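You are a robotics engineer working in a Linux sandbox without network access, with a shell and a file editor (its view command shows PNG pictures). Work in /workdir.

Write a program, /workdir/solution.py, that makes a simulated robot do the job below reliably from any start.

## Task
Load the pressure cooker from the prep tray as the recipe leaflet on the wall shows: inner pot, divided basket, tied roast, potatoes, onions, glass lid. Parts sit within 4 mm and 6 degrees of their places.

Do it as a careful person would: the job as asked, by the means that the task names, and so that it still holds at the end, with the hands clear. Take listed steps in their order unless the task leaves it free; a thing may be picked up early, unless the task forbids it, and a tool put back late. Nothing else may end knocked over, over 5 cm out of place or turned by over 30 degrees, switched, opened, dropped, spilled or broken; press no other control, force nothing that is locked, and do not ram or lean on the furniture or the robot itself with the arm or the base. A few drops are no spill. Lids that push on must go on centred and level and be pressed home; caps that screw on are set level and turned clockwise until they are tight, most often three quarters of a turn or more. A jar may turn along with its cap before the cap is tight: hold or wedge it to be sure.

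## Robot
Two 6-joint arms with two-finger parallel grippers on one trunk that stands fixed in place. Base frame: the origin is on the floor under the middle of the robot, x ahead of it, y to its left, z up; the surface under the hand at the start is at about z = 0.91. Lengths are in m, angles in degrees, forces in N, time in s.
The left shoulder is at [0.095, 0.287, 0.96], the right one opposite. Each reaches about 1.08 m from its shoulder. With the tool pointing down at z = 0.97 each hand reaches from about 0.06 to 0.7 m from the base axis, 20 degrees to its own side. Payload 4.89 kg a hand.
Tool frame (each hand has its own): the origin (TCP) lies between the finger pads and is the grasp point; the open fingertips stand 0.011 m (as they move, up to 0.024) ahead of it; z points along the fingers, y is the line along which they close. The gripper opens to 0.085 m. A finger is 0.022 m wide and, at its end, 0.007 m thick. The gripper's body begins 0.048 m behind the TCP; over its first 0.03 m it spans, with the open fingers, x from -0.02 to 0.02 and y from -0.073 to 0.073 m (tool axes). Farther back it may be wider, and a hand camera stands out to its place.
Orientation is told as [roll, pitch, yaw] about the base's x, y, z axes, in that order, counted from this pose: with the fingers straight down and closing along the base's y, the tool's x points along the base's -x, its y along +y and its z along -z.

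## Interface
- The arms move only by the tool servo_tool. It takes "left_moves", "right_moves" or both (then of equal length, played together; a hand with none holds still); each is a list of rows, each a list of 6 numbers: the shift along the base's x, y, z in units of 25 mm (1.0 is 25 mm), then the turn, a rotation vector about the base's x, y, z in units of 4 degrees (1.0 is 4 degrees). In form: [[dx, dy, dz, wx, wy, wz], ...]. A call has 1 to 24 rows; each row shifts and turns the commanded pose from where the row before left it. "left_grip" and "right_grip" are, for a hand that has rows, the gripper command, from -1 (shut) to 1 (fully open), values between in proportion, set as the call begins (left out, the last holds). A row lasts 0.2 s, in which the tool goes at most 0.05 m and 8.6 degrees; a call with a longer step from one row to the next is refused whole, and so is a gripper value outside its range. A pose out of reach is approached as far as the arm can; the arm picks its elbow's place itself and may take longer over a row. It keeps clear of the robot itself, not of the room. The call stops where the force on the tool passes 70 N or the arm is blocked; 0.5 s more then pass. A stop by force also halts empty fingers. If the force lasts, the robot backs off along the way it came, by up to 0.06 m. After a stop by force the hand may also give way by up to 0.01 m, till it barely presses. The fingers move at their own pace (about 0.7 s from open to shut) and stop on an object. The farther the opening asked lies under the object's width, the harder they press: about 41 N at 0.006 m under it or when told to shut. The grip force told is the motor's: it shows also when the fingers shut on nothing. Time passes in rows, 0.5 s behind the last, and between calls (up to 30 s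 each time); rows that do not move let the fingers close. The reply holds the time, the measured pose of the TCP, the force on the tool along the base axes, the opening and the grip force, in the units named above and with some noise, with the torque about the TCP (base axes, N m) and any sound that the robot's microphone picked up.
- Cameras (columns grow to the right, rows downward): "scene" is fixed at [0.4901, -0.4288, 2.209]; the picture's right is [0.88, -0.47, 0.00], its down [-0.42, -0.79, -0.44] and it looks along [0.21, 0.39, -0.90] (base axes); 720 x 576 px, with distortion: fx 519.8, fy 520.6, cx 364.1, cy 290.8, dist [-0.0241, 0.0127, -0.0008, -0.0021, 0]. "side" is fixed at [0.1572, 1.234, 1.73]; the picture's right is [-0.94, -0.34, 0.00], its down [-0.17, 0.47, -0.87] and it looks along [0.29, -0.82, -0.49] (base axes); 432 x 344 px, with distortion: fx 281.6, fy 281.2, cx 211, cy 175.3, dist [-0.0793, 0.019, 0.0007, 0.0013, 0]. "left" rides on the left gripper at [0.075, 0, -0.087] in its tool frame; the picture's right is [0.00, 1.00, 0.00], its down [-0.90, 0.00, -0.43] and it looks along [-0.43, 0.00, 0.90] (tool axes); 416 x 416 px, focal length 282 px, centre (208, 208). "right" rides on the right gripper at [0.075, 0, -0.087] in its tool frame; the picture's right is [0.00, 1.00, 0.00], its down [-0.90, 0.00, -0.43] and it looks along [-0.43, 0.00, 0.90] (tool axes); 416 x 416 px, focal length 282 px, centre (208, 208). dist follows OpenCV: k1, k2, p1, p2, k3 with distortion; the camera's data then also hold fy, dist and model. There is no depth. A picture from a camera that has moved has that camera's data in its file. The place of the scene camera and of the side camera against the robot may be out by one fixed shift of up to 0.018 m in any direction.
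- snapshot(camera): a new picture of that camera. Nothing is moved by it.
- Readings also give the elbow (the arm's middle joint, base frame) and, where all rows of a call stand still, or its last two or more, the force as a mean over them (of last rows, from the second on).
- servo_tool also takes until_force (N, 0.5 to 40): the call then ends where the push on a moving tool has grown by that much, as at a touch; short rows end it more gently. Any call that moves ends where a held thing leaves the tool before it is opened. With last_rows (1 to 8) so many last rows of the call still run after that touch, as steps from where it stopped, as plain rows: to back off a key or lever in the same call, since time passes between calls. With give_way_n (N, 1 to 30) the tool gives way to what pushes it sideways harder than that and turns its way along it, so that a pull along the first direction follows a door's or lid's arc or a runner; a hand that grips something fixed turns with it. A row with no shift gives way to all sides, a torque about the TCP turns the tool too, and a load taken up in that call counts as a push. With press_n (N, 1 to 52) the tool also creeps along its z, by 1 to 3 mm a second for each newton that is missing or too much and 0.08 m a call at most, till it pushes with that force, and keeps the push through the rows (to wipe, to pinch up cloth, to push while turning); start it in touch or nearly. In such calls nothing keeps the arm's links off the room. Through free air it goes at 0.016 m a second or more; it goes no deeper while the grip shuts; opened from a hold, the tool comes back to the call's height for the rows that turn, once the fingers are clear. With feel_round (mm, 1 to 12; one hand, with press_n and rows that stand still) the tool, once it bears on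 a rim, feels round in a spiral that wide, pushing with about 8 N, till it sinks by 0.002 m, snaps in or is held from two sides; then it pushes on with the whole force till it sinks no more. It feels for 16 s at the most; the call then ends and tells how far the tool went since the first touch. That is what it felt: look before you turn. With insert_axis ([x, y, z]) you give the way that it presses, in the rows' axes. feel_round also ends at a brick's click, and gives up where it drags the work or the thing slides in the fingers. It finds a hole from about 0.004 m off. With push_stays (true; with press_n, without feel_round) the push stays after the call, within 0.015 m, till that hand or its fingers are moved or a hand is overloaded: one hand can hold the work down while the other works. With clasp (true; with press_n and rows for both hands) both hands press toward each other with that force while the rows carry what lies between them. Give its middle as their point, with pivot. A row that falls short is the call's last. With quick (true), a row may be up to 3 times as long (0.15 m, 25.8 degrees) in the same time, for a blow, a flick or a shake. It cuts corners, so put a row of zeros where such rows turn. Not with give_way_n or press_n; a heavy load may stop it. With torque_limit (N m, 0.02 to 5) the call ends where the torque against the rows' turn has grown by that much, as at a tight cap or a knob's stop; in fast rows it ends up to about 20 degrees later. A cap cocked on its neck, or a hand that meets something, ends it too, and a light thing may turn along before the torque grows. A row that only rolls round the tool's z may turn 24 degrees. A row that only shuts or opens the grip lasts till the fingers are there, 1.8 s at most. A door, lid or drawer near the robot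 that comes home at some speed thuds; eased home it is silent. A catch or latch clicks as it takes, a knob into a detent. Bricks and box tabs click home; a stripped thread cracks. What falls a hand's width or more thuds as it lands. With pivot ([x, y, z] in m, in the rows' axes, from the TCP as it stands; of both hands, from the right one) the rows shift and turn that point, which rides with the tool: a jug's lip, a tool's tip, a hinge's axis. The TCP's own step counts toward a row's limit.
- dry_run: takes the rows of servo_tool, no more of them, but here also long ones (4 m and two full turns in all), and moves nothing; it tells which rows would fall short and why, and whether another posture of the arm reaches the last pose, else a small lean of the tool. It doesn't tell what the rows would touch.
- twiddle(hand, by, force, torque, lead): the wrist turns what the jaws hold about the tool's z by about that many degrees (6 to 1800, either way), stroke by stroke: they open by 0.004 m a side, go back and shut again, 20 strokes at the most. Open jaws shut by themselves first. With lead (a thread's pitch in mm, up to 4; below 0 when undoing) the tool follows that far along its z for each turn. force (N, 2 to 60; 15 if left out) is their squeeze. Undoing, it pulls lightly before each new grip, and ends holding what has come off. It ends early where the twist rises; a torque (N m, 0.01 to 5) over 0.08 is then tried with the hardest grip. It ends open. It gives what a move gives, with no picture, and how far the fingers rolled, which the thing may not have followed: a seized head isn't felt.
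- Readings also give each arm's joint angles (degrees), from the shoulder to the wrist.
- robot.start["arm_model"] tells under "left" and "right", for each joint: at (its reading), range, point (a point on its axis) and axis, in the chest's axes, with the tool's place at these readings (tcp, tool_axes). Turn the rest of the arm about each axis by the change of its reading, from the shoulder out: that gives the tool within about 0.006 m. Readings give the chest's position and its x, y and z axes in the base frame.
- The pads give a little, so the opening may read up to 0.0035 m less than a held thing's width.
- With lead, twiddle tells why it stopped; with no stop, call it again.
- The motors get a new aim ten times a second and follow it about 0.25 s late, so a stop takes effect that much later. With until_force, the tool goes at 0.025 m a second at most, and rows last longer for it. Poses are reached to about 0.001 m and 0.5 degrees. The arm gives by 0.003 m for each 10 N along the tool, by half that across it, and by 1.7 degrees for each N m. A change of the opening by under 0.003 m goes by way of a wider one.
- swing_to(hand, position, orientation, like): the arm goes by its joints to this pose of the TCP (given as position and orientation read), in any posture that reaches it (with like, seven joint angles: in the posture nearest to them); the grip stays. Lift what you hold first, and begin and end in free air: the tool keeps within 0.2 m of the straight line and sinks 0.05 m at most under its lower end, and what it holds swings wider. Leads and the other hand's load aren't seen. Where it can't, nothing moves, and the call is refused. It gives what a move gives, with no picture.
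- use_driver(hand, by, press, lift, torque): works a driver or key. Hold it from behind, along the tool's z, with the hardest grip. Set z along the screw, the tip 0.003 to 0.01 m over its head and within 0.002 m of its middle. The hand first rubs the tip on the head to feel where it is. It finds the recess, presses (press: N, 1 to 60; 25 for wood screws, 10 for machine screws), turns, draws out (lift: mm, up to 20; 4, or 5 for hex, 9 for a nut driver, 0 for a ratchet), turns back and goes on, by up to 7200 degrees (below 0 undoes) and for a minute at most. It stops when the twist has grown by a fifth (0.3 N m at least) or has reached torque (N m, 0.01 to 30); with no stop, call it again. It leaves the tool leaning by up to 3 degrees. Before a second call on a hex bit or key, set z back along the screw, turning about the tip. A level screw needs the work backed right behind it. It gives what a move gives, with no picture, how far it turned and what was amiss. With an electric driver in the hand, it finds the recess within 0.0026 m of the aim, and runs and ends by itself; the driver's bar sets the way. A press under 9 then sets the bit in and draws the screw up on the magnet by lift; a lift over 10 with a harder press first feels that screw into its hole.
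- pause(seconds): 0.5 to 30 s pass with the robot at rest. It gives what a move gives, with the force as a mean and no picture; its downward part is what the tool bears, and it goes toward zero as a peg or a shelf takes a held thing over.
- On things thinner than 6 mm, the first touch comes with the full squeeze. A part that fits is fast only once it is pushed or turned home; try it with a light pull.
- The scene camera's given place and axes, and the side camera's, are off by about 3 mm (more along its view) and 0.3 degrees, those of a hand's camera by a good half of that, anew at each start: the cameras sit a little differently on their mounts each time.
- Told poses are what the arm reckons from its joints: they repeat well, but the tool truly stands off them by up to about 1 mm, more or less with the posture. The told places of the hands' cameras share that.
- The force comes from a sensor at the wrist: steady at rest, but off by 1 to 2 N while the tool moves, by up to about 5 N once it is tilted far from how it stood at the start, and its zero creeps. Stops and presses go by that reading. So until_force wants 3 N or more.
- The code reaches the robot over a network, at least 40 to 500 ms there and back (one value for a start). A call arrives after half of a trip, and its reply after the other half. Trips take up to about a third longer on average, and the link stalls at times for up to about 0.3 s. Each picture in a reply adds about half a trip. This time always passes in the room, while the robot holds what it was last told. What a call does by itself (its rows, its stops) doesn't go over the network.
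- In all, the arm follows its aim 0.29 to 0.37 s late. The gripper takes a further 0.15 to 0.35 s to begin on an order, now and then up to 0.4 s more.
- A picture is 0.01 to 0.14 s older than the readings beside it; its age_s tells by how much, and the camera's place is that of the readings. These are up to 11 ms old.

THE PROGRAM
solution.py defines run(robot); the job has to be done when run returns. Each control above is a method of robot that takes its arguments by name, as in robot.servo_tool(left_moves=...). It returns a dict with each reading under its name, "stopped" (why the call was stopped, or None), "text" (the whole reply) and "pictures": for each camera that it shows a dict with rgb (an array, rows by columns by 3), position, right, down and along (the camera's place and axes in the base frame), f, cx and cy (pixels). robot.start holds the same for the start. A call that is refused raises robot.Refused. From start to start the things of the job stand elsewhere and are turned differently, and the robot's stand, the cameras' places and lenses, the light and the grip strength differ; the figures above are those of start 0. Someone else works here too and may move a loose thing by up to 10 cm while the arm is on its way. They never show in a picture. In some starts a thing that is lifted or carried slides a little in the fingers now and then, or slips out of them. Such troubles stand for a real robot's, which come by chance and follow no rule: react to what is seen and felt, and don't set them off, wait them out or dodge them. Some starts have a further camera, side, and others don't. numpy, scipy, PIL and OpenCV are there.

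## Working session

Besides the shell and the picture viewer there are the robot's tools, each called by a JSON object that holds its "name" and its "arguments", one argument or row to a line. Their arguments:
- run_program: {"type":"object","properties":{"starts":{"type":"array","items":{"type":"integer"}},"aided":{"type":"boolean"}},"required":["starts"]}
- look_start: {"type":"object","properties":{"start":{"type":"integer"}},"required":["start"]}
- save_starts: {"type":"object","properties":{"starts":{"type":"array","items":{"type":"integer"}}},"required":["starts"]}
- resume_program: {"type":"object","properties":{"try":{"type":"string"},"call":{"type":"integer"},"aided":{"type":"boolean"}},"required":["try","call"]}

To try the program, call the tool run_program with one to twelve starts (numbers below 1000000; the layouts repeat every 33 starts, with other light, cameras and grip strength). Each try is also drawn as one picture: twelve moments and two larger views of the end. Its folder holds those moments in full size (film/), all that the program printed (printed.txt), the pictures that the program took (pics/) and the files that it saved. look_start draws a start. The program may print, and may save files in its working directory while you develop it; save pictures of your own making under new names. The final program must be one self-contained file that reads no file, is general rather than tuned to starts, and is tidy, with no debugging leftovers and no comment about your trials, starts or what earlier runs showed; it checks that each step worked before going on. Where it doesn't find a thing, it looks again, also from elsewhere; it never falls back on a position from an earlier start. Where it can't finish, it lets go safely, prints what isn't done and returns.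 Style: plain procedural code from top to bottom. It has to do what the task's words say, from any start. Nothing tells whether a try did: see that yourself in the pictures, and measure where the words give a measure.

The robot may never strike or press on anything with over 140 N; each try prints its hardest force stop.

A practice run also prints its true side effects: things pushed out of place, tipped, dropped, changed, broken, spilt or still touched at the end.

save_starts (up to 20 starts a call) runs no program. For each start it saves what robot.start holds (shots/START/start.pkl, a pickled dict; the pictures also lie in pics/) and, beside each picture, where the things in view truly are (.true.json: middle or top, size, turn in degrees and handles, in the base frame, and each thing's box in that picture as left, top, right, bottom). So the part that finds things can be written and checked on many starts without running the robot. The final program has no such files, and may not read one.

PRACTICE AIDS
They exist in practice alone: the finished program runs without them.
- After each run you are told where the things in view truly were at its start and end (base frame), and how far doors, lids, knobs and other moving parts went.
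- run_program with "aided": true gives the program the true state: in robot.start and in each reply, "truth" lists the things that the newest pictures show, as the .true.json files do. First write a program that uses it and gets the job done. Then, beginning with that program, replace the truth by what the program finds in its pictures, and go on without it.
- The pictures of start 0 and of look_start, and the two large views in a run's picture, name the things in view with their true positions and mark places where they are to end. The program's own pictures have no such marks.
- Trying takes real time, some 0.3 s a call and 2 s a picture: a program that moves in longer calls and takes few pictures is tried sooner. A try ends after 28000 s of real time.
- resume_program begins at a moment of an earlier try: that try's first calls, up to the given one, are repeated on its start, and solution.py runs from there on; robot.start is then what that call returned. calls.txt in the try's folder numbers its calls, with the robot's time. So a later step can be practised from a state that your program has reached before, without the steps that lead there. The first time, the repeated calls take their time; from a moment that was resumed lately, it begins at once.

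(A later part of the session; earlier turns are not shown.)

```bash
cd /workdir && wc -l dev/sol.py dev/hook.py && sed -n 1,400p dev/sol.py
```

```text
  897 dev/sol.py
   65 dev/hook.py
  962 total
"""Load the pressure cooker: inner pot, basket, two dividers, roast, potatoes, onions, glass lid.

Things are found by fitting outline models to the edges in the hand cameras' pictures. A hand's turn is the
robot's roll, pitch and yaw: at zero the fingers point along -z, close along y and have the camera at -x.
"""
import itertools
from types import SimpleNamespace

import cv2
import numpy as np
from scipy.spatial.transform import Rotation

UP = np.array([0.0, 0.0, 1.0])
TCP = np.zeros(3)
CAMERA = np.array([-0.075, 0.0, 0.087])
SIGHT = np.array([0.4305, 0.0, -0.9026])
SHOULDERS = {'left': np.array([0.06, 0.42, 0.96]), 'right': np.array([0.06, -0.42, 0.96])}
PARKS = {'left': np.array([0.42, 0.5, 1.36]), 'right': np.array([0.3, -0.62, 1.3])}
REACH = 0.808
OPEN = 0.085
COUNTER = 0.91
CLEAR = 1.22  # at this height of the TCP an empty hand passes over the cooker
POT_RIM, BASKET_FOOT, DIVIDER_FOOT, ROAST_AXIS, LID_FOOT = 1.161, 1.0, 1.014, 1.042, 1.157  # heights once loaded


class Mishap(Exception):
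    """A step went wrong; another try may mend it."""


class Missing(Exception):
    """A thing is nowhere to be seen."""


# ---------------------------------------------------------------- geometry

def rpy(roll, pitch, yaw):
    return Rotation.from_euler('xyz', [roll, pitch, yaw], degrees=True)


def heading(yaw):
    return np.array([np.cos(np.radians(yaw)), np.sin(np.radians(yaw)), 0.0])


def at(place, height):
    return np.array([place[0], place[1], height])


def spot(place, yaw, along, across, height):
    return at(place + along * heading(yaw) + across * heading(yaw + 90), height)


def unit(vector):
    return vector / np.linalg.norm(vector)


def gap(one, other):
    """The level distance between two places."""
    return np.hypot(one[0] - other[0], one[1] - other[1])


def axis_yaw(yaw):
    """The yaw, within -90 to 90, of something that looks the same from both ends."""
    return (yaw + 90) % 180 - 90


def tip_length(width):
    """How far the fingertips stand ahead of the TCP at this opening."""
    return 0.024 - 0.0572 * (1 - np.cos(np.arcsin((width / 2 - 0.005) / 0.0572)))


# ---------------------------------------------------------------- pictures

def project(view, points):
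    local = (points - view.eye) @ view.axes.T
    return local[..., :2] / np.maximum(local[..., 2:], 1e-3) * view.f + view.centre


def sample(image, pixels):
    """Interpolated values of an image at an array of pixels; 0 outside of it."""
    flat = pixels.reshape(-1, 2).astype(np.float32)
    padded = np.resize(flat, (-(-len(flat) // 1024), 1024, 2))
    values = cv2.remap(image, padded, None, cv2.INTER_LINEAR).reshape(-1, *image.shape[2:])
    return values[:len(flat)].reshape(pixels.shape[:-1] + image.shape[2:])


def gripper_mask(view, width):
    """1 where a hand camera sees past its own gripper, else 0."""
    half, tip = width / 2, -tip_length(width)
    finger = [(0.011, half + y, tip + z) for y in (0, 0.0135) for z in (0, 0.04)]
    links = [(0.019, half + 0.002, tip + 0.043), (0.014, half + 0.014, tip + 0.03), (0.014, half + 0.033, tip + 0.047),
             (0.014, 0.066 + 0.24 * half, 0.06 + 0.55 * half), (0.019, 0.006, 0.08)]
    palm = [(0.015, y, z) for y in (-0.001, 0.033) for z in (0.046, 0.08)]
    free = np.ones(view.tones.shape[:2], np.float32)
    for part, side in itertools.product((finger, links, palm), (1, -1)):
        corners = view.tcp + view.turn.apply(np.vstack([np.array(part) * [x, side, 1] for x in (1, -1)]))
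        cv2.fillConvexPoly(free, cv2.convexHull(project(view, corners).astype(np.int32)), 0)
    return cv2.erode(free, np.ones((7, 7)), borderValue=0)


def make_view(picture, tcp, turn, width, mount, counter):
    """A picture, as log brightness, redness and yellowness, with its camera and the counter's tones in it."""
    red, green, blue = np.log(picture['rgb'].astype(np.float32) + 10).transpose(2, 0, 1)
    view = SimpleNamespace(tones=np.dstack([(red + green + blue) / 3, red - green, green - blue]), edges={},
                           eye=np.array(picture['position']) + turn.apply(mount), tcp=tcp, turn=turn,
                           axes=np.array([picture['right'], picture['down'], picture['along']]),
                           f=picture['f'], centre=np.array([picture['cx'], picture['cy']]), counter=counter)
    view.free = gripper_mask(view, width)
    return view


SIDED_CUES = {'dark': [1, 0, 0], 'light': [-1, 0, 0], 'red': [0, -1, 0], 'pale': [0, 1, 0]}
PLAIN_CUES = {'any': [1, 1.5, 1.5], 'tint': [1, 6, 5]}


def edge_field(view, cue, blur):
    """Edges evened out for contrast: for a sided cue they point away from that side, else their angle is doubled."""
    if (cue, blur) not in view.edges:
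        tones = cv2.GaussianBlur(view.tones * np.float32({**SIDED_CUES, **PLAIN_CUES}[cue]), (0, 0), blur)
        dv, du = np.gradient(tones, axis=(0, 1))
        power = (du ** 2 + dv ** 2).sum(2)
        if cue in PLAIN_CUES:
            field = np.dstack([(du ** 2 - dv ** 2).sum(2), 2 * (du * dv).sum(2)]) / np.sqrt(power + 1e-9)[..., None]
        else:
            field = np.dstack([du.sum(2), dv.sum(2)])
        level = np.sqrt(cv2.GaussianBlur(power, (0, 0), 2 + 2 * blur)) + 0.03 / blur
        view.edges[cue, blur] = field / level[..., None]
    return view.edges[cue, blur]


def mount_error(views):
    """Where a camera sits against its told place, from the light strips on the sides of the open finger pads."""
    along, across = np.linspace(-0.004, 0.0235, 20), np.linspace(0.045, 0.0485, 12)
    strip = [(np.full(20, 0.044), along, (-1, 0)), (np.full(20, 0.0495), along, (1, 0)),
             (across, np.full(12, 0.0255), (0, 1))]
    best = np.zeros(3)
    for blur, step, span in ((2.0, 0.0008, 8), (0.8, 0.0002, 5)):
        shifts = best + step * np.array(list(itertools.product(range(-span, span + 1), repeat=3)))
        scores = np.zeros(len(shifts))
        for view, (y, z, (ny, nz)), side in itertools.product(views, strip, (1, -1)):
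            points = np.c_[np.full(len(y), -0.011), side * y, z]
            beside = points[0] + 0.001 * np.array([0, side * ny, nz])
            first, last, outer = project(view, view.tcp + view.turn.apply([points[0], points[-1], beside]))
            normal = unit((last - first)[::-1] * [1, -1])
            normal *= np.sign(normal @ (outer - first))
            pixels = project(view, view.tcp + (points - shifts[:, None]) @ view.turn.as_matrix().T)
            scores += (sample(edge_field(view, 'light', blur), pixels) @ normal).sum(1)
        best = shifts[scores.argmax()]
    return best


def counter_tones(views):
    """The usual tones of the front of the counter."""
    grid = np.array([[x, y, COUNTER] for x in np.arange(0.33, 0.62, 0.01) for y in np.arange(-0.6, 1.0, 0.01)])
    tones = [sample(view.tones, project(view, grid))[sample(view.free, project(view, grid)) > 0.99] for view in views]
    return np.median(np.vstack(tones), 0)


# ---------------------------------------------------------------- outline models

def outline(cue, length, width=None, corner=None, top=0.0, bottom=None, swell=0.0, across=None, count=72):
    """A level circle (length is its radius) or rounded box (half sizes), swollen all round by swell.

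    With across, the box lies crosswise at that distance along the thing's own x.
    """
    width = length if width is None else width
    corner = width if corner is None else corner
    angles = np.linspace(0, 2 * np.pi, 720, endpoint=False) + 1e-3
    normals = np.c_[np.cos(angles), np.sin(angles)]
    path = np.sign(normals) * [length - corner, width - corner] + corner * normals
    swollen = path + swell * normals
    steps = np.linalg.norm(np.roll(swollen, -1, axis=0) - swollen, axis=1)
    marks = (np.arange(count) + 0.5) / count * steps.sum()
    x, y, nx, ny = (np.interp(marks, np.cumsum(steps) - steps, values, period=steps.sum())
                    for values in (*path.T, *normals.T))
    if across is not None:
        x, y, nx, ny = across - y, x, -ny, nx
    return SimpleNamespace(cue=cue, points=np.c_[x, y, np.full(count, top)], normals=np.c_[nx, ny, np.zeros(count)],
                           depth=0.0 if bottom is None else top - bottom, swell=swell)


def trace(part, view, places, turns):
    """Pixels and outward picture normals of an outline for many poses at once."""
    eyes = np.einsum('cji,cj->ci', turns, view.eye - places)
    rays = part.points - eyes[:, None]
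    rays[..., 2] -= part.depth * ((rays * part.normals).sum(2) < 0)
    outward = np.cross(np.cross(part.normals, UP), rays)
    outward /= np.linalg.norm(outward, axis=2, keepdims=True)
    to_camera = (view.axes @ turns).transpose(0, 2, 1)
    local = (rays + part.swell * outward) @ to_camera
    normals = (outward @ to_camera)[..., :2]
    pixels = local[..., :2] / np.maximum(local[..., 2:], 1e-3) * view.f + view.centre
    return pixels, normals / np.linalg.norm(normals, axis=2, keepdims=True)


def match(model, views, places, turns, blur=0.8):
    """How well the model's outlines lie on edges, for many places and turns at once."""
    places = np.atleast_2d(places)
    turns = np.broadcast_to(turns.as_matrix(), (len(places), 3, 3))
    total, seen = np.zeros(len(places)), np.zeros(len(places))
    for view, part in itertools.product(views, model):
        near = (np.abs(project(view, places) - view.centre) < 2 * view.centre).all(1)
        if not near.any():
            continue
        pixels, normals = trace(part, view, places[near], turns[near])
        if part.cue in PLAIN_CUES:
            normals = np.dstack([normals[..., 0] ** 2 - normals[..., 1] ** 2, 2 * normals[..., 0] * normals[..., 1]])
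        free = sample(view.free, pixels)
        total[near] += (free * (sample(edge_field(view, part.cue, blur), pixels) * normals).sum(2)).sum(1)
        seen[near] += free.sum(1)
    return total / np.maximum(seen, 0.6 * sum(len(part.points) for part in model))


def refine(model, views, place, turn, twists, pivot=None, span=1):
    """Climb to the best match nearby along twists (rows of a shift and a turn about the pivot), first span wide."""
    pivot = place if pivot is None else pivot
    for blur, scale in ((2.0, 1), (1.3, 0.5), (0.8, 0.2), (0.8, 0.07)):
        for _ in range(8):
            counts = sorted(range(-span, span + 1), key=abs)
            moves = scale * np.array(list(itertools.product(counts, repeat=len(twists)))) @ twists
            swings = Rotation.from_rotvec(moves[:, 3:], degrees=True)
            places = pivot + swings.apply(place - pivot) + moves[:, :3]
            scores = match(model, views, places, swings * turn, blur)
            best, span = int(scores.argmax()), 1
            place, turn, pivot = places[best], swings[best] * turn, pivot + moves[best, :3]
            if best == 0:
                break
    return SimpleNamespace(place=place, turn=turn, yaw=turn.as_euler('xyz', degrees=True)[2], score=scores[best])


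SHIFTS = np.array([[0.002, 0, 0, 0, 0, 0], [0, 0.002, 0, 0, 0, 0]])
SPIN = np.array([[0, 0, 0, 0, 0, 2.0]])
SHIFTS_AND_SPIN = np.vstack([SHIFTS, SPIN])

# model: outlines about the thing's origin; rest: the origin's height on the counter; good: the least score of a fit;
# twists: how a fit may vary; skin: a height over the origin and the range of tones there against the counter's;
# area: where it is sought, as a middle and half sizes from the cooker; look: the height over the origin, distance,
# elevation and azimuth of a close look; opening: of the fingers as they come; widths: what they read as they hold it.
COOKER = SimpleNamespace(
    name='cooker', model=[outline('dark', 0.1151, top=-0.0013, count=120)],
    rest=1.152, good=0.9, twists=SHIFTS, blur=3.0, skin=None, area=((0.8, 0.25), (0.2, 0.4)), look=(0.0, 0.28, 70, 0))
HANDLES = [outline('dark', 0.0473, 0.015, top=-0.0127, across=x, count=48) for x in (0.15, -0.15)]
POT = SimpleNamespace(
    name='inner pot', model=[outline('any', 0.1205), outline('any', 0.1081, top=-0.004, count=96)],
    rest=1.075, good=0.55, twists=SHIFTS, blur=3.0, skin=None, area=((-0.28, 0.36), (0.18, 0.25)),
    look=(0.0, 0.3, 80, 0), hover=(0.11, 0.22), opening=0.04, widths=(0.007, 0.016))
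HELD_POT = [outline('any', 0.1205, count=360), outline('any', 0.1081, top=-0.004, count=360),
            outline('light', 0.08, top=-0.163, count=96), outline('light', 0.1, top=-0.163, count=96)]
BASKET = SimpleNamespace(
    name='basket', model=[outline('any', 0.097, top=0.069, count=96)]
    + [outline('red', 0.0152, 0.0004, 0.0003, 0.127, 0.1115, 0.0037, across=x, count=36) for x in (0.09, -0.09)],
    rest=0.913, good=0.55, twists=SHIFTS_AND_SPIN, blur=3.0, skin=None, area=((-0.31, 0.05), (0.18, 0.25)),
    look=(0.066, 0.27, 80, 0), hover=(0.07, 0.44), opening=0.035, widths=(0.005, 0.011))
DIVIDER = SimpleNamespace(
    name='divider', model=[outline('red', 0.0175, 0.0015, 0.0003, 0.079, 0.055, 0.0024, count=48)],
    rest=0.914, good=0.8, twists=SHIFTS_AND_SPIN, blur=2.0, skin=(0.07, (-2.0, 0.4, -0.3), (0.6, 1.6, 0.16)),
    area=((-0.3, -0.18), (0.18, 0.2)), look=(0.066, 0.2, 75, 0), hover=(0.06, 0.64), opening=0.03, widths=(0.005, 0.011))
ROAST = SimpleNamespace(
    name='roast', model=[outline(cue, 0.0505, 0.0115, 0.004, 0.0075, -0.0075, 0.0163) for cue in ('red', 'any')]
    + [outline('pale', 0.011, 0.0014, 0.0003, top=0.028, across=0.024 * k, count=16) for k in range(-2, 3)],
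    rest=0.942, good=0.48, twists=SHIFTS_AND_SPIN, blur=3.0, skin=(0.0, (-2.0, 0.15, -0.35), (0.6, 1.2, 0.15)),
    area=((-0.31, -0.27), (0.18, 0.2)), look=(0.0, 0.22, 75, 0), hover=(0.07, 0.38), opening=OPEN, widths=(0.048, 0.064))
POTATO = SimpleNamespace(
    name='potato', model=[outline('red', 0.0001, top=-0.001, swell=0.0226, count=48)],
    rest=0.934, good=0.7, twists=SHIFTS, blur=2.0, skin=(0.0, (-1.2, 0.26, -0.25), (0.6, 0.7, 0.13)),
    area=((-0.31, -0.42), (0.21, 0.32)), look=(0.0, 0.22, 70, 0), hover=(0.06, 0.5), opening=0.062, widths=(0.038, 0.05))
ONION = SimpleNamespace(
    name='onion', model=[outline('tint', 0.0003, top=-0.0025, swell=0.0225, count=48)],
    rest=0.935, good=0.65, twists=SHIFTS, blur=2.0, skin=(0.0, (-0.6, -0.2, -0.13), (1.2, 0.08, 0.16)),
    area=((-0.31, -0.42), (0.21, 0.32)), look=(0.0, 0.22, 70, 0), hover=(0.06, 0.5), opening=0.062, widths=(0.038, 0.05))
LID = SimpleNamespace(
    name='lid', model=[outline('any', 0.1205, top=0.0104, count=96),
                       outline('dark', 0.0166, top=0.0426, bottom=0.024, swell=0.006, count=48)],
    rest=0.91, good=0.55, twists=SHIFTS, blur=3.0, skin=(0.045, (-4.0, -0.4, -0.6), (-0.6, 0.2, 0.2)),
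    area=((-0.08, 0.3), (0.25, 0.18)), look=(0.02, 0.33, 55, 25), hover=(0.07, 0.44), opening=0.065, widths=(0.035, 0.05))
VENT = [outline('dark', 0.0022, top=0.017, count=24)]


def has_skin(thing, view, places):
    """Which of these places have the thing's colour."""
    height, low, high = thing.skin
    pixels = project(view, places + height * UP)
    tones = sample(cv2.blur(view.tones, (3, 3) if thing is DIVIDER else (9, 9)), pixels) - view.counter
    return (sample(view.free, pixels) > 0.5) & (tones > low).all(1) & (tones < high).all(1)


def search(thing, views, middle, half_sizes):
    """Fits, best first, of what looks like the thing in a level rectangle."""
    step = 0.003 * thing.blur * (views[0].eye[2] - middle[2]) + 0.0005
    xs, ys = (np.arange(-half, half, step) for half in half_sizes)
    grid = middle + [[x, y, 0] for x in xs for y in ys]
    if thing.skin:
        grid = grid[np.any([has_skin(thing, view, grid) for view in views], 0)]
    if not len(grid):
        return []
    turned = len(thing.twists) > 2
    rough, yaws = thing.model[:1] if turned else thing.model, range(-90, 90, 15) if turned and thing.skin else [0]
    scores = np.max([match(rough, views, grid, rpy(0, 0, yaw), thing.blur) for yaw in yaws], 0)
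    turns = Rotation.from_rotvec(np.outer(range(-90, 90, 3) if turned else [0], UP), degrees=True)
    fits = []
    while len(fits) < 8 and scores.max() > 0.1:
        place = grid[scores.argmax()]
        scores[np.linalg.norm(grid - place, axis=1) < 0.02] = 0
        best = match(thing.model, views, np.tile(place, (len(turns), 1)), turns, thing.blur).argmax()
        fits.append(refine(thing.model, views, place, turns[int(best)], thing.twists, span=2))
    fits.sort(key=lambda fit: -fit.score)
    return [fit for n, fit in enumerate(fits) if all(gap(fit.place, other.place) > 0.03 for other in fits[:n])]


# ---------------------------------------------------------------- moving

def pose(job, hand):
    return np.array(job.now[hand + '_position']), rpy(*job.now[hand + '_orientation'])


def stretch(hand, tcp, turn):
    """How far the upper arm and the forearm must span for this pose."""
    fingers, side = turn.apply(-UP), np.sign(SHOULDERS[hand][1])
    wrist = tcp - 0.242 * fingers - SHOULDERS[hand]
    swing = np.arctan2(wrist[1], wrist[0]) + side * np.arcsin(min(1, 0.134 / np.hypot(wrist[0], wrist[1])))
    normal = heading(np.degrees(swing) + 90)
    return np.linalg.norm(wrist + side * 0.134 * normal - 0.1 * unit(np.cross(fingers, normal)))


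def within_reach(hand, point, turn, offset):
    """The pose that brings the hand's offset to point, leaning outward no more than the arm needs."""
    axis = unit(np.cross(point - SHOULDERS[hand], UP))
    for lean in np.arange(0, 45, 0.25):
        leaned = Rotation.from_rotvec(lean * axis, degrees=True) * turn
        if stretch(hand, point - leaned.apply(offset), leaned) <= REACH:
            break
    return point - leaned.apply(offset), leaned


def rows_between(poses):
    return np.array([np.r_[(b[0] - a[0]) / 0.025, (b[1] * a[1].inv()).as_rotvec(degrees=True) / 4]
                     for a, b in zip(poses, poses[1:])])


def servo(job, hand, rows, **options):
    """Play rows; tell whether the touch that was asked for ended them."""
    job.now = job.robot.servo_tool(**{hand + '_moves': np.array(rows, float).tolist()}, **options)
    stopped = job.now['stopped']
    if stopped and 'as much as was asked' not in stopped:
        raise Mishap(stopped)
    return bool(stopped)


def move(job, hand, point, turn=None, offset=TCP, step=0.04, guard=None):
    """Bring a point of the hand straight to point, step a row; tell how far short a touch of guard N stopped it."""
    turn = job.turns[hand] = job.turns[hand] if turn is None else turn
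    start = pose(job, hand)
    origin, angles = start[0] + start[1].apply(offset), start[1].as_euler('xyz', degrees=True)
    swing = turn.as_euler('xyz', degrees=True) - angles
    count, excess = 1, 1
    while True:
        count = int(np.ceil(count * excess))
        shares = np.arange(1, count + 1) / count
        if guard is None:
            shares -= 0.1 * np.sin(2 * np.pi * shares)
        poses = [start] + [within_reach(hand, origin + share * (point - origin), rpy(*angles + share * swing), offset)
                           for share in shares]
        rows = rows_between(poses + poses[-1:])
        excess = (np.linalg.norm(rows.reshape(-1, 2, 3), axis=2) * [0.025 / step, 0.5]).max()
        if excess <= 1.02 or count > 150:
            break
    options = {} if guard is None else {'until_force': guard}
    touched = any(servo(job, hand, rows[first:first + 24], **options) for first in range(0, len(rows), 24))
    short = np.linalg.norm(pose(job, hand)[0] - poses[-1][0])
    if short > 0.01 and not touched:
        raise Mishap('the arm does not reach there')
    return short if touched else 0.0


def shift(job, hand, by, step=0.015):
    move(job, hand, pose(job, hand)[0] + by, step=step)


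def travel(job, hand, point, turn, offset=TCP, height=CLEAR, step=0.04):
    """Go to a pose; unless it is near, by way of a height at which the hand clears everything."""
    here, there = pose(job, hand)[0], point - turn.apply(offset)
    if gap(here, there) > 0.13:
        if here[2] < height - 0.005:
            move(job, hand, at(here, height), step=step)
        if there[2] < height - 0.005:
            move(job, hand, at(there, height), turn, step=step)
    move(job, hand, point, turn, offset, step)


def lower(job, hand, point, turn=None, offset=TCP, step=0.004, guard=6):
    """Feel the way to point, going on after a mere brush; tell how far short of it the hand stays."""
    short = move(job, hand, point, turn, offset, step, guard)
    for _ in range(3):
        if short < 0.002:
            break
        short, before = move(job, hand, point, turn, offset, step, guard), short
        if before - short < 0.001:
            break
    return short
```

```bash
cd /workdir && sed -n 400,900p dev/sol.py
```

```text
def set_grip(job, hand, width):
    if abs(job.now[hand + '_gripper_width'] - width) > 0.001 or job.now[hand + '_grip_force'] > 5:
        servo(job, hand, [np.zeros(6)], **{hand + '_grip': min(1.0, width / 0.0425 - 1)})


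def park(job, hand):
    travel(job, hand, PARKS[hand], rpy(0, 0, 0))


# ---------------------------------------------------------------- finding

def photo(job, hand):
    picture = job.robot.snapshot(camera=hand)['pictures'][hand]
    return make_view(picture, *pose(job, hand), job.now[hand + '_gripper_width'], job.mounts[hand], job.counter[hand])


def survey(job):
    """Look along the counter with both hands, each time from elsewhere; calibrate their cameras and note leads."""
    ahead, aside = ((0.43, 0.0), (0.38, 0.08), (0.48, -0.08))[job.surveys % 3]
    job.surveys += 1
    overview = []
    park(job, 'right')
    for hand, stops in (('left', (0.72, 0.44, 0.16)), ('right', (-0.15, -0.45))):
        views, job.mounts[hand] = [], np.zeros(3)
        for y in stops:
            travel(job, hand, np.array([ahead, y + aside, 1.4]), rpy(0, 0, 0))
            set_grip(job, hand, OPEN)
            views.append(photo(job, hand))
        park(job, hand)
        job.mounts[hand], job.counter[hand] = mount_error(views), counter_tones(views)
        for view in views:
            view.eye, view.counter = view.eye + view.turn.apply(job.mounts[hand]), job.counter[hand]
        overview += views
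    cooker = job.cooker
    if cooker is None:
        job.leads[COOKER.name] = sightings(COOKER, overview, np.zeros(3))
        if not job.leads[COOKER.name]:
            return
        cooker = job.leads[COOKER.name][0]
    for thing in (POT, BASKET, DIVIDER, ROAST, POTATO, ONION, LID):
        job.leads[thing.name] = sightings(thing, overview, cooker)


def sightings(thing, views, origin):
    """The places, most likely first, at which distant views show such a thing."""
    middle, half_sizes = thing.area
    fits = search(thing, views, at(origin[:2] + middle, thing.rest), half_sizes)
    return [fit.place for fit in fits if fit.score > 0.8 * thing.good]


def look_at(job, hand, point, distance, elevation, azimuth):
    travel(job, hand, point, rpy(0, elevation - 64.5, azimuth), CAMERA + distance * SIGHT)
    set_grip(job, hand, OPEN)
    return photo(job, hand)


def look_closely(job, hand, thing, guess):
    """The fit of the thing nearest to guess, from a picture centred on it; None if there is none."""
    height, *standpoint = thing.look
    for _ in range(3):
        view = look_at(job, hand, at(guess, thing.rest + height), *standpoint)
        fits = [fit for fit in search(thing, [view], at(guess, thing.rest), (0.13, 0.13)) if fit.score > thing.good]
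        if not fits:
            return None
        fit = min(fits, key=lambda fit: gap(fit.place, guess))
        fit.view = view
        if gap(fit.place, guess) < 0.03:
            return fit
        guess = fit.place
    return None


def take_turn(job, thing, place):
    """The left hand does the loading; the right one fetches vegetables that lie too far off for it."""
    hand = 'right' if thing in (POTATO, ONION) and gap(place, SHOULDERS['left']) > 0.81 else 'left'
    if hand != job.hand:
        park(job, job.hand)
        job.hand = hand
    return hand


def find(job, thing):
    """Bring a hand over such a thing and give its fit; when the leads run out, survey the counter again."""
    for again in range(3):
        if again:
            survey(job)
        leads = job.leads.get(thing.name, [])
        while leads:
            fit = look_closely(job, take_turn(job, thing, leads[0]), thing, leads[0])
            if fit is None:
                leads.pop(0)
                continue
            leads[0] = fit.place
            if job.hand == take_turn(job, thing, fit.place):
                return fit
    raise Missing(f'no {thing.name} is to be seen')


def look_at_cooker(job):
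    take_turn(job, COOKER, job.cooker)
    return look_at(job, 'left', job.cooker, *COOKER.look[1:])


def peek(job, across=0.0):
    """A picture of the inside of the pot, from just over its rim."""
    take_turn(job, COOKER, job.cooker)
    travel(job, 'left', spot(job.cooker, job.yaw, -0.01, across, 1.2), rpy(0, 0, job.yaw))
    set_grip(job, 'left', OPEN)
    shift(job, 'left', -0.03 * UP)
    view = photo(job, 'left')
    shift(job, 'left', 0.05 * UP)
    return view


# ---------------------------------------------------------------- holding

def grasp(job, thing, fit, point, turn, depth):
    """Take hold with the hand's point depth ahead of the TCP at point, after a last look from just above.

    Gives the hold: the hand's pose, and the thing's origin and turn in the hand's axes.
    """
    hand, offset = job.hand, -depth * UP
    travel(job, hand, point + turn.apply(thing.hover[0] * UP), turn, offset)
    set_grip(job, hand, thing.opening)
    view = photo(job, hand)
    latest = refine(thing.model, [fit.view, view], fit.place, fit.turn, thing.twists)
    if match(thing.model, [view], latest.place, latest.turn)[0] < thing.hover[1]:
        raise Mishap(f'the {thing.name} is no longer where it was seen')
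    change = latest.turn * fit.turn.inv()
    point, turn = latest.place + change.apply(point - fit.place), change * turn
    move(job, hand, point + turn.apply((thing.hover[0] - 0.02) * UP), turn, offset, step=0.015)
    if move(job, hand, point, turn, offset, step=0.005, guard=8) > 0.003:
        raise Mishap(f'the fingers met something on their way to the {thing.name}')
    tcp, turn = within_reach(hand, point, turn, offset)
    job.hold = SimpleNamespace(thing=thing, tcp=tcp, turn=turn, lifted=False,
                               offset=turn.inv().apply(latest.place - tcp), twist=turn.inv() * latest.turn)
    squeeze(job, thing)
    check_hold(job)
    return job.hold


def squeeze(job, thing):
    """Shut the fingers: on the roast only until they hold it, since it is soft."""
    for width in np.arange(0.052, 0.0485, -0.0008) if thing is ROAST else [0.0]:
        servo(job, job.hand, np.zeros((2, 6)), **{job.hand + '_grip': width / 0.0425 - 1})
        if job.now[job.hand + '_grip_force'] > 17:
            break


def holding(job):
    low, high = job.hold.thing.widths
    return low < job.now[job.hand + '_gripper_width'] < high and job.now[job.hand + '_grip_force'] > 8


def check_hold(job):
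    if not holding(job):
        raise Mishap(f'the {job.hold.thing.name} is not in the fingers')


def lift(job, height):
    """Ease the held thing off its support and raise the TCP to height."""
    job.hold.lifted = True
    shift(job, job.hand, 0.03 * UP, step=0.01)
    check_hold(job)
    move(job, job.hand, at(job.hold.tcp, height), step=0.025)
    check_hold(job)


def release(job, width, height=CLEAR):
    set_grip(job, job.hand, width)
    job.hold = None
    here = pose(job, job.hand)[0]
    move(job, job.hand, at(here, min(here[2] + 0.04, height)), step=0.01)
    move(job, job.hand, at(here, height), step=0.025)


def let_go(job):
    """After a mishap: put back what is still held, open the fingers a little and raise the hand."""
    hand, hold = job.hand, job.hold
    if hold and hold.lifted and holding(job):
        try:
            travel(job, hand, hold.tcp + 0.04 * UP, hold.turn, height=1.33, step=0.025)
            lower(job, hand, hold.tcp)
        except Mishap as mishap:
            print(f'While putting the {hold.thing.name} back: {mishap}')
    width = job.now[hand + '_gripper_width']
    release(job, min(OPEN, width + 0.012) if hold else width, max(CLEAR, pose(job, hand)[0][2]))


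def reachable(job, poses):
    """Whether the hand can pass through these poses."""
    poses = [pose(job, job.hand)] + poses
    return 'every row is in reach' in job.robot.dry_run(**{job.hand + '_moves': rows_between(poses).tolist()})['text']


# ---------------------------------------------------------------- the steps

def find_cooker(job):
    fit = find(job, COOKER)
    yaws = np.arange(-45, 45, 0.5)
    turns = Rotation.from_rotvec(np.outer(yaws + 90, UP), degrees=True)
    job.cooker = fit.place
    job.yaw = yaws[match(HANDLES, [fit.view], np.tile(fit.place, (len(yaws), 1)), turns, 1.3).argmax()]


def cooker_found(job):
    return job.cooker is not None


def put_pot(job):
    """Take the pot by its near wall and lower it until the outer finger meets the cooker's ring."""
    fit = find(job, POT)
    for azimuth in (0, -27, -54):
        turn = rpy(-11.5, 0, 90 + azimuth)
        point = fit.place - 0.051 * UP - 0.11 * heading(azimuth) - turn.apply([0, 0.005, 0])
        if reachable(job, [(point + turn.apply(back * UP), turn) for back in (0.15, 0.024)]):
            break
    hold = grasp(job, POT, fit, point, turn, 0.024)
    tcp, turn = pose(job, 'left')
    sideways = np.array([np.r_[0.002 * heading(azimuth + 90), TCP]])
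    swung = refine(HELD_POT, [photo(job, 'left')], at(tcp + 0.109 * heading(azimuth), POT.rest), fit.turn, sideways, span=5)
    hold.offset[0] = turn.inv().apply(swung.place - tcp)[0]
    lift(job, 1.315)
    turn = rpy(-11.5, 0, 90)
    move(job, 'left', np.array([min(tcp[0], job.cooker[0] - 0.11), job.cooker[1], 1.315]), turn, step=0.025)
    check_hold(job)
    bottom = hold.offset + hold.twist.apply([0.0, 0.0, -0.165])
    move(job, 'left', job.cooker + 0.025 * UP, turn, bottom, step=0.02)
    if lower(job, 'left', job.cooker - 0.08 * UP, turn, bottom, step=0.005) > 0.005:
        raise Mishap('the pot catches on the cooker')
    move(job, 'left', job.cooker - 0.15 * UP, turn, bottom, step=0.003, guard=5)
    shift(job, 'left', 0.002 * UP)
    for width in np.arange(0.0135, 0.036, 0.0035):
        set_grip(job, 'left', width)
    release(job, 0.04)


def see_pot(job):
    fit = refine(POT.model, [look_at_cooker(job)], at(job.cooker, POT_RIM), rpy(0, 0, 0), SHIFTS, span=4)
    return fit if fit.score > 0.9 else None


def pot_placed(job):
    """Whether the pot is in the cooker; if it is off the middle, it is first slid there by its rim."""
    for tries_left in range(3, -1, -1):
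        fit = see_pot(job)
        if fit is None:
            return False
        job.pot, error = fit.place, at(job.cooker - fit.place, 0)
        if np.linalg.norm(error) < 0.0016 or not tries_left:
            break
        slide(job, at(fit.place - 0.1123 * heading(0), 1.178), rpy(0, 0, 90), 0.03, 0.03, error)
    return np.linalg.norm(error) < 0.004


def slide(job, tcp, turn, opening, parting, by, spin=0.0, pivot=None):
    """Pinch a thing that stands in the cooker, ease its weight, shift it and turn it about the pivot."""
    offset = TCP if pivot is None else turn.inv().apply(pivot - tcp)
    travel(job, 'left', at(tcp, 1.2), turn)
    set_grip(job, 'left', opening)
    if lower(job, 'left', tcp, step=0.005, guard=8) < 0.003:
        set_grip(job, 'left', 0.0)
        point = tcp + turn.apply(offset)
        move(job, 'left', point + 0.003 * UP, turn, offset)
        move(job, 'left', point + 0.003 * UP + by, rpy(0, 0, spin) * turn, offset, step=0.002)
        move(job, 'left', point + by, offset=offset)
    release(job, parting)


def put_basket(job):
    """Take the basket by its near grip and stand it in the pot with the grips front and back."""
    fit = find(job, BASKET)
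    yaw = axis_yaw(fit.yaw)
    side = 1 if yaw < 0 else -1
    hold = grasp(job, BASKET, fit, spot(fit.place, yaw, -0.09, 0, 1.031), rpy(0, 0, yaw + 90 * side), 0.024)
    lift(job, 1.33)
    turn, middle = rpy(0, 0, job.yaw + 90 * side), (job.cooker + job.pot) / 2
    move(job, 'left', spot(middle, job.yaw, -0.33, 0, 1.33), turn, step=0.025)
    check_hold(job)
    move(job, 'left', at(middle, 1.195), turn, hold.offset, step=0.025)
    if lower(job, 'left', at(middle, 1.075), turn, hold.offset, step=0.005) > 0.01:
        raise Mishap('the basket catches on the pot')
    turn = rpy(0, 3, 0) * turn
    lower(job, 'left', at(middle, 1.05), turn, hold.offset, step=0.005)
    lower(job, 'left', at(middle, BASKET_FOOT), turn, hold.offset, step=0.003, guard=5)
    shift(job, 'left', 0.002 * UP)
    release(job, 0.015)


def see_basket(job, view):
    fit = refine(BASKET.model, [view], job.basket.place, job.basket.turn, SHIFTS_AND_SPIN, span=4)
    if fit.score > BASKET.good:
        job.basket = fit
    return fit.score > BASKET.good


def basket_placed(job):
    """Whether the basket stands in the pot; if it is off its place, it is first slid there by its grip."""
    middle = at((job.cooker + job.pot) / 2, BASKET_FOOT)
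    job.basket = SimpleNamespace(place=middle, turn=rpy(0, 0, job.yaw))
    for tries_left in range(3, -1, -1):
        if not see_basket(job, peek(job)):
            return False
        place, yaw = job.basket.place, job.basket.yaw
        if gap(place, middle) < 0.002 and abs(job.yaw - yaw) < 2.5 or not tries_left:
            break
        slide(job, spot(place, yaw, -0.09, 0, 1.144), rpy(0, 0, yaw + 90), 0.018, 0.015,
              middle - place, job.yaw - yaw, place)
    return gap(place, middle) < 0.004 and abs(job.yaw - yaw) < 6


def in_basket(job, along, across, height):
    return spot(job.basket.place, job.basket.yaw, along, across, height)


def put_divider(job, side):
    """Take a divider by its tab and let it down into the basket's guides."""
    fit = find(job, DIVIDER)
    slot = in_basket(job, 0, side * 0.035, DIVIDER_FOOT)
    pitch = next((-lean for lean in range(9) if stretch('left', at(slot, 1.155), rpy(0, -lean, 0)) < REACH - 0.002), -9)
    hold = grasp(job, DIVIDER, fit, fit.place + 0.082 * UP, rpy(0, pitch, axis_yaw(fit.yaw)), 0.007)
    lift(job, 1.29)
    turn = rpy(0, pitch, job.basket.yaw)
    move(job, 'left', at(slot, 1.2), turn, hold.offset, step=0.03)
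    check_hold(job)
    move(job, 'left', at(slot, 1.1), turn, hold.offset, step=0.015)
    if lower(job, 'left', slot - 0.002 * UP, turn, hold.offset) > 0.015:
        raise Mishap('the divider misses its guides')
    shift(job, 'left', 0.001 * UP)
    release(job, 0.02)


def divider_placed(job, side):
    view = peek(job)
    see_basket(job, view)
    slot = in_basket(job, 0, side * 0.035, DIVIDER_FOOT)
    fit = refine(DIVIDER.model, [view], slot, job.basket.turn, SHIFTS)
    return fit.score > 0.8 * DIVIDER.good and gap(fit.place, slot) < 0.005


def put_roast(job):
    """Take the roast near its end, so that the fingers pass the dividers' tabs, and lay it between them."""
    fit = find(job, ROAST)
    yaw = axis_yaw(fit.yaw)
    hold = grasp(job, ROAST, fit, fit.place - 0.037 * heading(yaw), rpy(0, 0, yaw), 0.014)
    lift(job, 1.235)
    turn = rpy(0, 0, job.basket.yaw)
    move(job, 'left', in_basket(job, 0, 0, 1.22), turn, hold.offset, step=0.025)
    check_hold(job)
    move(job, 'left', in_basket(job, 0, 0, 1.17), turn, hold.offset, step=0.015)
    tcp, held = pose(job, 'left')
    twists = np.array([np.r_[held.apply(by), held.apply(about)] for by, about in
                       (([0.002, 0, 0], TCP), ([0, 0, 0.002], TCP), (TCP, [0, 1.5, 0]))])
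    fit = refine(ROAST.model, [photo(job, 'left')], tcp + held.apply(hold.offset), held * hold.twist, twists, tcp, span=3)
    offset = held.inv().apply(fit.place - tcp)
    point = in_basket(job, -np.clip(offset[0], 0.034, 0.045), 0, 1.092)
    move(job, 'left', at(point, 1.15), turn, step=0.015)
    if lower(job, 'left', point, turn) > 0.012:
        raise Mishap('the roast does not pass between the dividers')
    release(job, 0.064)


def roast_placed(job):
    view = peek(job)
    see_basket(job, view)
    along = np.array([np.r_[0.002 * heading(job.basket.yaw), TCP]])
    fit = refine(ROAST.model, [view], in_basket(job, 0, 0, ROAST_AXIS), job.basket.turn, along, span=10)
    return fit.score > 0.18


def free_yaw(fit):
    """The yaw at which the fingers come down on the plainest ground beside a vegetable, clear of its neighbours."""
    others = [other.place for thing in (POTATO, ONION) for other in search(thing, [fit.view], fit.place, (0.09, 0.09))
              if other.score > 0.8 * thing.good and gap(other.place, fit.place) > 0.03]
    edges = np.linalg.norm(edge_field(fit.view, 'any', 2.0), axis=2)

    def cost(yaw):
        prints = np.array([spot(fit.place, yaw, along, side * across, fit.place[2])
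                           for along in (-0.012, 0, 0.012) for across in (0.032, 0.04, 0.048) for side in (1, -1)])
        room = min([0.04] + [gap(point, other) for point in prints for other in others])
        return sample(edges, project(fit.view, prints)).mean() - 100 * room + 0.002 * abs(yaw)

    return min(range(-75, 76, 15), key=cost)


def fetch(job, thing, fit):
    """With the right hand, bring a vegetable to where the roast lay."""
    hold = grasp(job, thing, fit, fit.place, rpy(0, 0, free_yaw(fit)), 0.016)
    lift(job, 1.05)
    place = at(job.relay, thing.rest)
    move(job, 'right', at(place, 1.03), rpy(0, 0, 0), hold.offset, step=0.03)
    check_hold(job)
    move(job, 'right', place + 0.025 * UP, offset=hold.offset, step=0.015)
    lower(job, 'right', place + 0.001 * UP, offset=hold.offset, guard=4)
    release(job, thing.opening, 1.1)
    job.leads[thing.name][0] = place


def put_vegetable(job, thing, side, end):
    """Set a vegetable in the far (end 1) or near (-1) half of its side's compartment."""
    fit = find(job, thing)
    if job.hand == 'right':
        fetch(job, thing, fit)
        fit = find(job, thing)
    if job.hand == 'right':
        raise Mishap(f'the {thing.name} is still out of reach')
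    roll, pitch = -4 * end * side, -7
    hold = grasp(job, thing, fit, fit.place, rpy(roll, pitch, free_yaw(fit)), 0.016)
    lift(job, CLEAR)
    place = in_basket(job, 0.025 * end, 0.063 * side, 1.058)
    move(job, 'left', at(place, 1.205), rpy(roll, pitch, job.basket.yaw + side * (90 - 20 * end)), hold.offset, step=0.03)
    check_hold(job)
    move(job, 'left', at(place, 1.13), offset=hold.offset, step=0.015)
    if lower(job, 'left', place, offset=hold.offset, guard=5) > 0.02:
        raise Mishap(f'the {thing.name} does not pass into its compartment')
    release(job, 0.052)


def vegetable_placed(job, thing, side, end):
    view = peek(job, 0.035 * side)
    see_basket(job, view)
    fits = [refine(thing.model, [view], in_basket(job, along, 0.064 * side, thing.rest + 0.101), rpy(0, 0, 0), SHIFTS, span=5)
            for along in (0.025, -0.025)]
    return all(fit.score > (0.3 if thing is POTATO else 0.47) for fit in fits[:1 if end > 0 else 2])


def put_lid(job):
    """Take the lid by its knob and seat it in the pot's mouth."""
    pot_placed(job)
    fit = find(job, LID)
    spins = np.arange(-40, 41)
    scores = match(VENT, [fit.view], [fit.place + 0.085 * heading(job.yaw - 90 - spin) for spin in spins], fit.turn)
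    spin = spins[scores.argmax()] if scores.max() > 0.45 else 0
    hold = grasp(job, LID, fit, fit.place + 0.035 * UP, rpy(0, -25, 25), 0.017)
    lift(job, hold.tcp[2] + 0.035)
    clear = np.array([min(hold.tcp[0], job.cooker[0] - 0.12), hold.tcp[1], hold.tcp[2] + 0.06])
    move(job, 'left', clear, step=0.02)
    move(job, 'left', at(clear, 1.25), step=0.025)
    check_hold(job)
    move(job, 'left', at(job.pot, 1.195), rpy(0, -25, 25 + spin), hold.offset, step=0.025)
    check_hold(job)
    lower(job, 'left', at(job.pot, 1.15), offset=hold.offset, step=0.003, guard=8)
    release(job, LID.opening, 1.3)


def lid_placed(job):
    fit = refine(LID.model[1:], [look_at_cooker(job)], at(job.pot, LID_FOOT), rpy(0, 0, 0), SHIFTS, span=3)
    return fit.score > LID.good


STEPS = [
    ('find the cooker', COOKER, find_cooker, cooker_found, ()),
    ('inner pot', POT, put_pot, pot_placed, ()),
    ('basket', BASKET, put_basket, basket_placed, ()),
    ('left divider', DIVIDER, put_divider, divider_placed, (1,)),
    ('right divider', DIVIDER, put_divider, divider_placed, (-1,)),
    ('roast', ROAST, put_roast, roast_placed, ()),
    ('first potato', POTATO, put_vegetable, vegetable_placed, (POTATO, -1, 1)),
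    ('second potato', POTATO, put_vegetable, vegetable_placed, (POTATO, -1, -1)),
    ('first onion', ONION, put_vegetable, vegetable_placed, (ONION, 1, 1)),
    ('second onion', ONION, put_vegetable, vegetable_placed, (ONION, 1, -1)),
    ('lid', LID, put_lid, lid_placed, ()),
]


def work_at(job, name, thing, put, placed, details):
    """Do a step until its check passes, letting go safely after each mishap."""
    for _ in range(5):
        try:
            put(job, *details)
        except (Mishap, job.robot.Refused) as mishap:
            print(f'{name}: {mishap}')
            lifted = job.hold is not None and job.hold.lifted
            let_go(job)
            if not lifted:
                continue
        if placed(job, *details):
            job.leads[thing.name] = job.leads[thing.name][1:]
            return True
        print(f'{name}: not seen in its place')
    return False


def run(robot):
    job = SimpleNamespace(robot=robot, now=robot.start, hand='left', hold=None, surveys=0, leads={}, cooker=None,
                          turns={hand: rpy(0, 0, 0) for hand in SHOULDERS}, mounts={},
                          counter={hand: np.zeros(3) for hand in SHOULDERS})
    to_do = list(STEPS)
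    try:
        survey(job)
        job.relay = (job.leads.get(ROAST.name) or [None])[0]
        while to_do and work_at(job, *to_do[0]):
            to_do.pop(0)
        park(job, job.hand)
    except (Mishap, Missing, robot.Refused) as trouble:
        print(f'Stopping: {trouble}')
    print('Not done: ' + ', '.join(step[0] for step in to_do) if to_do else 'The cooker is loaded.')
```

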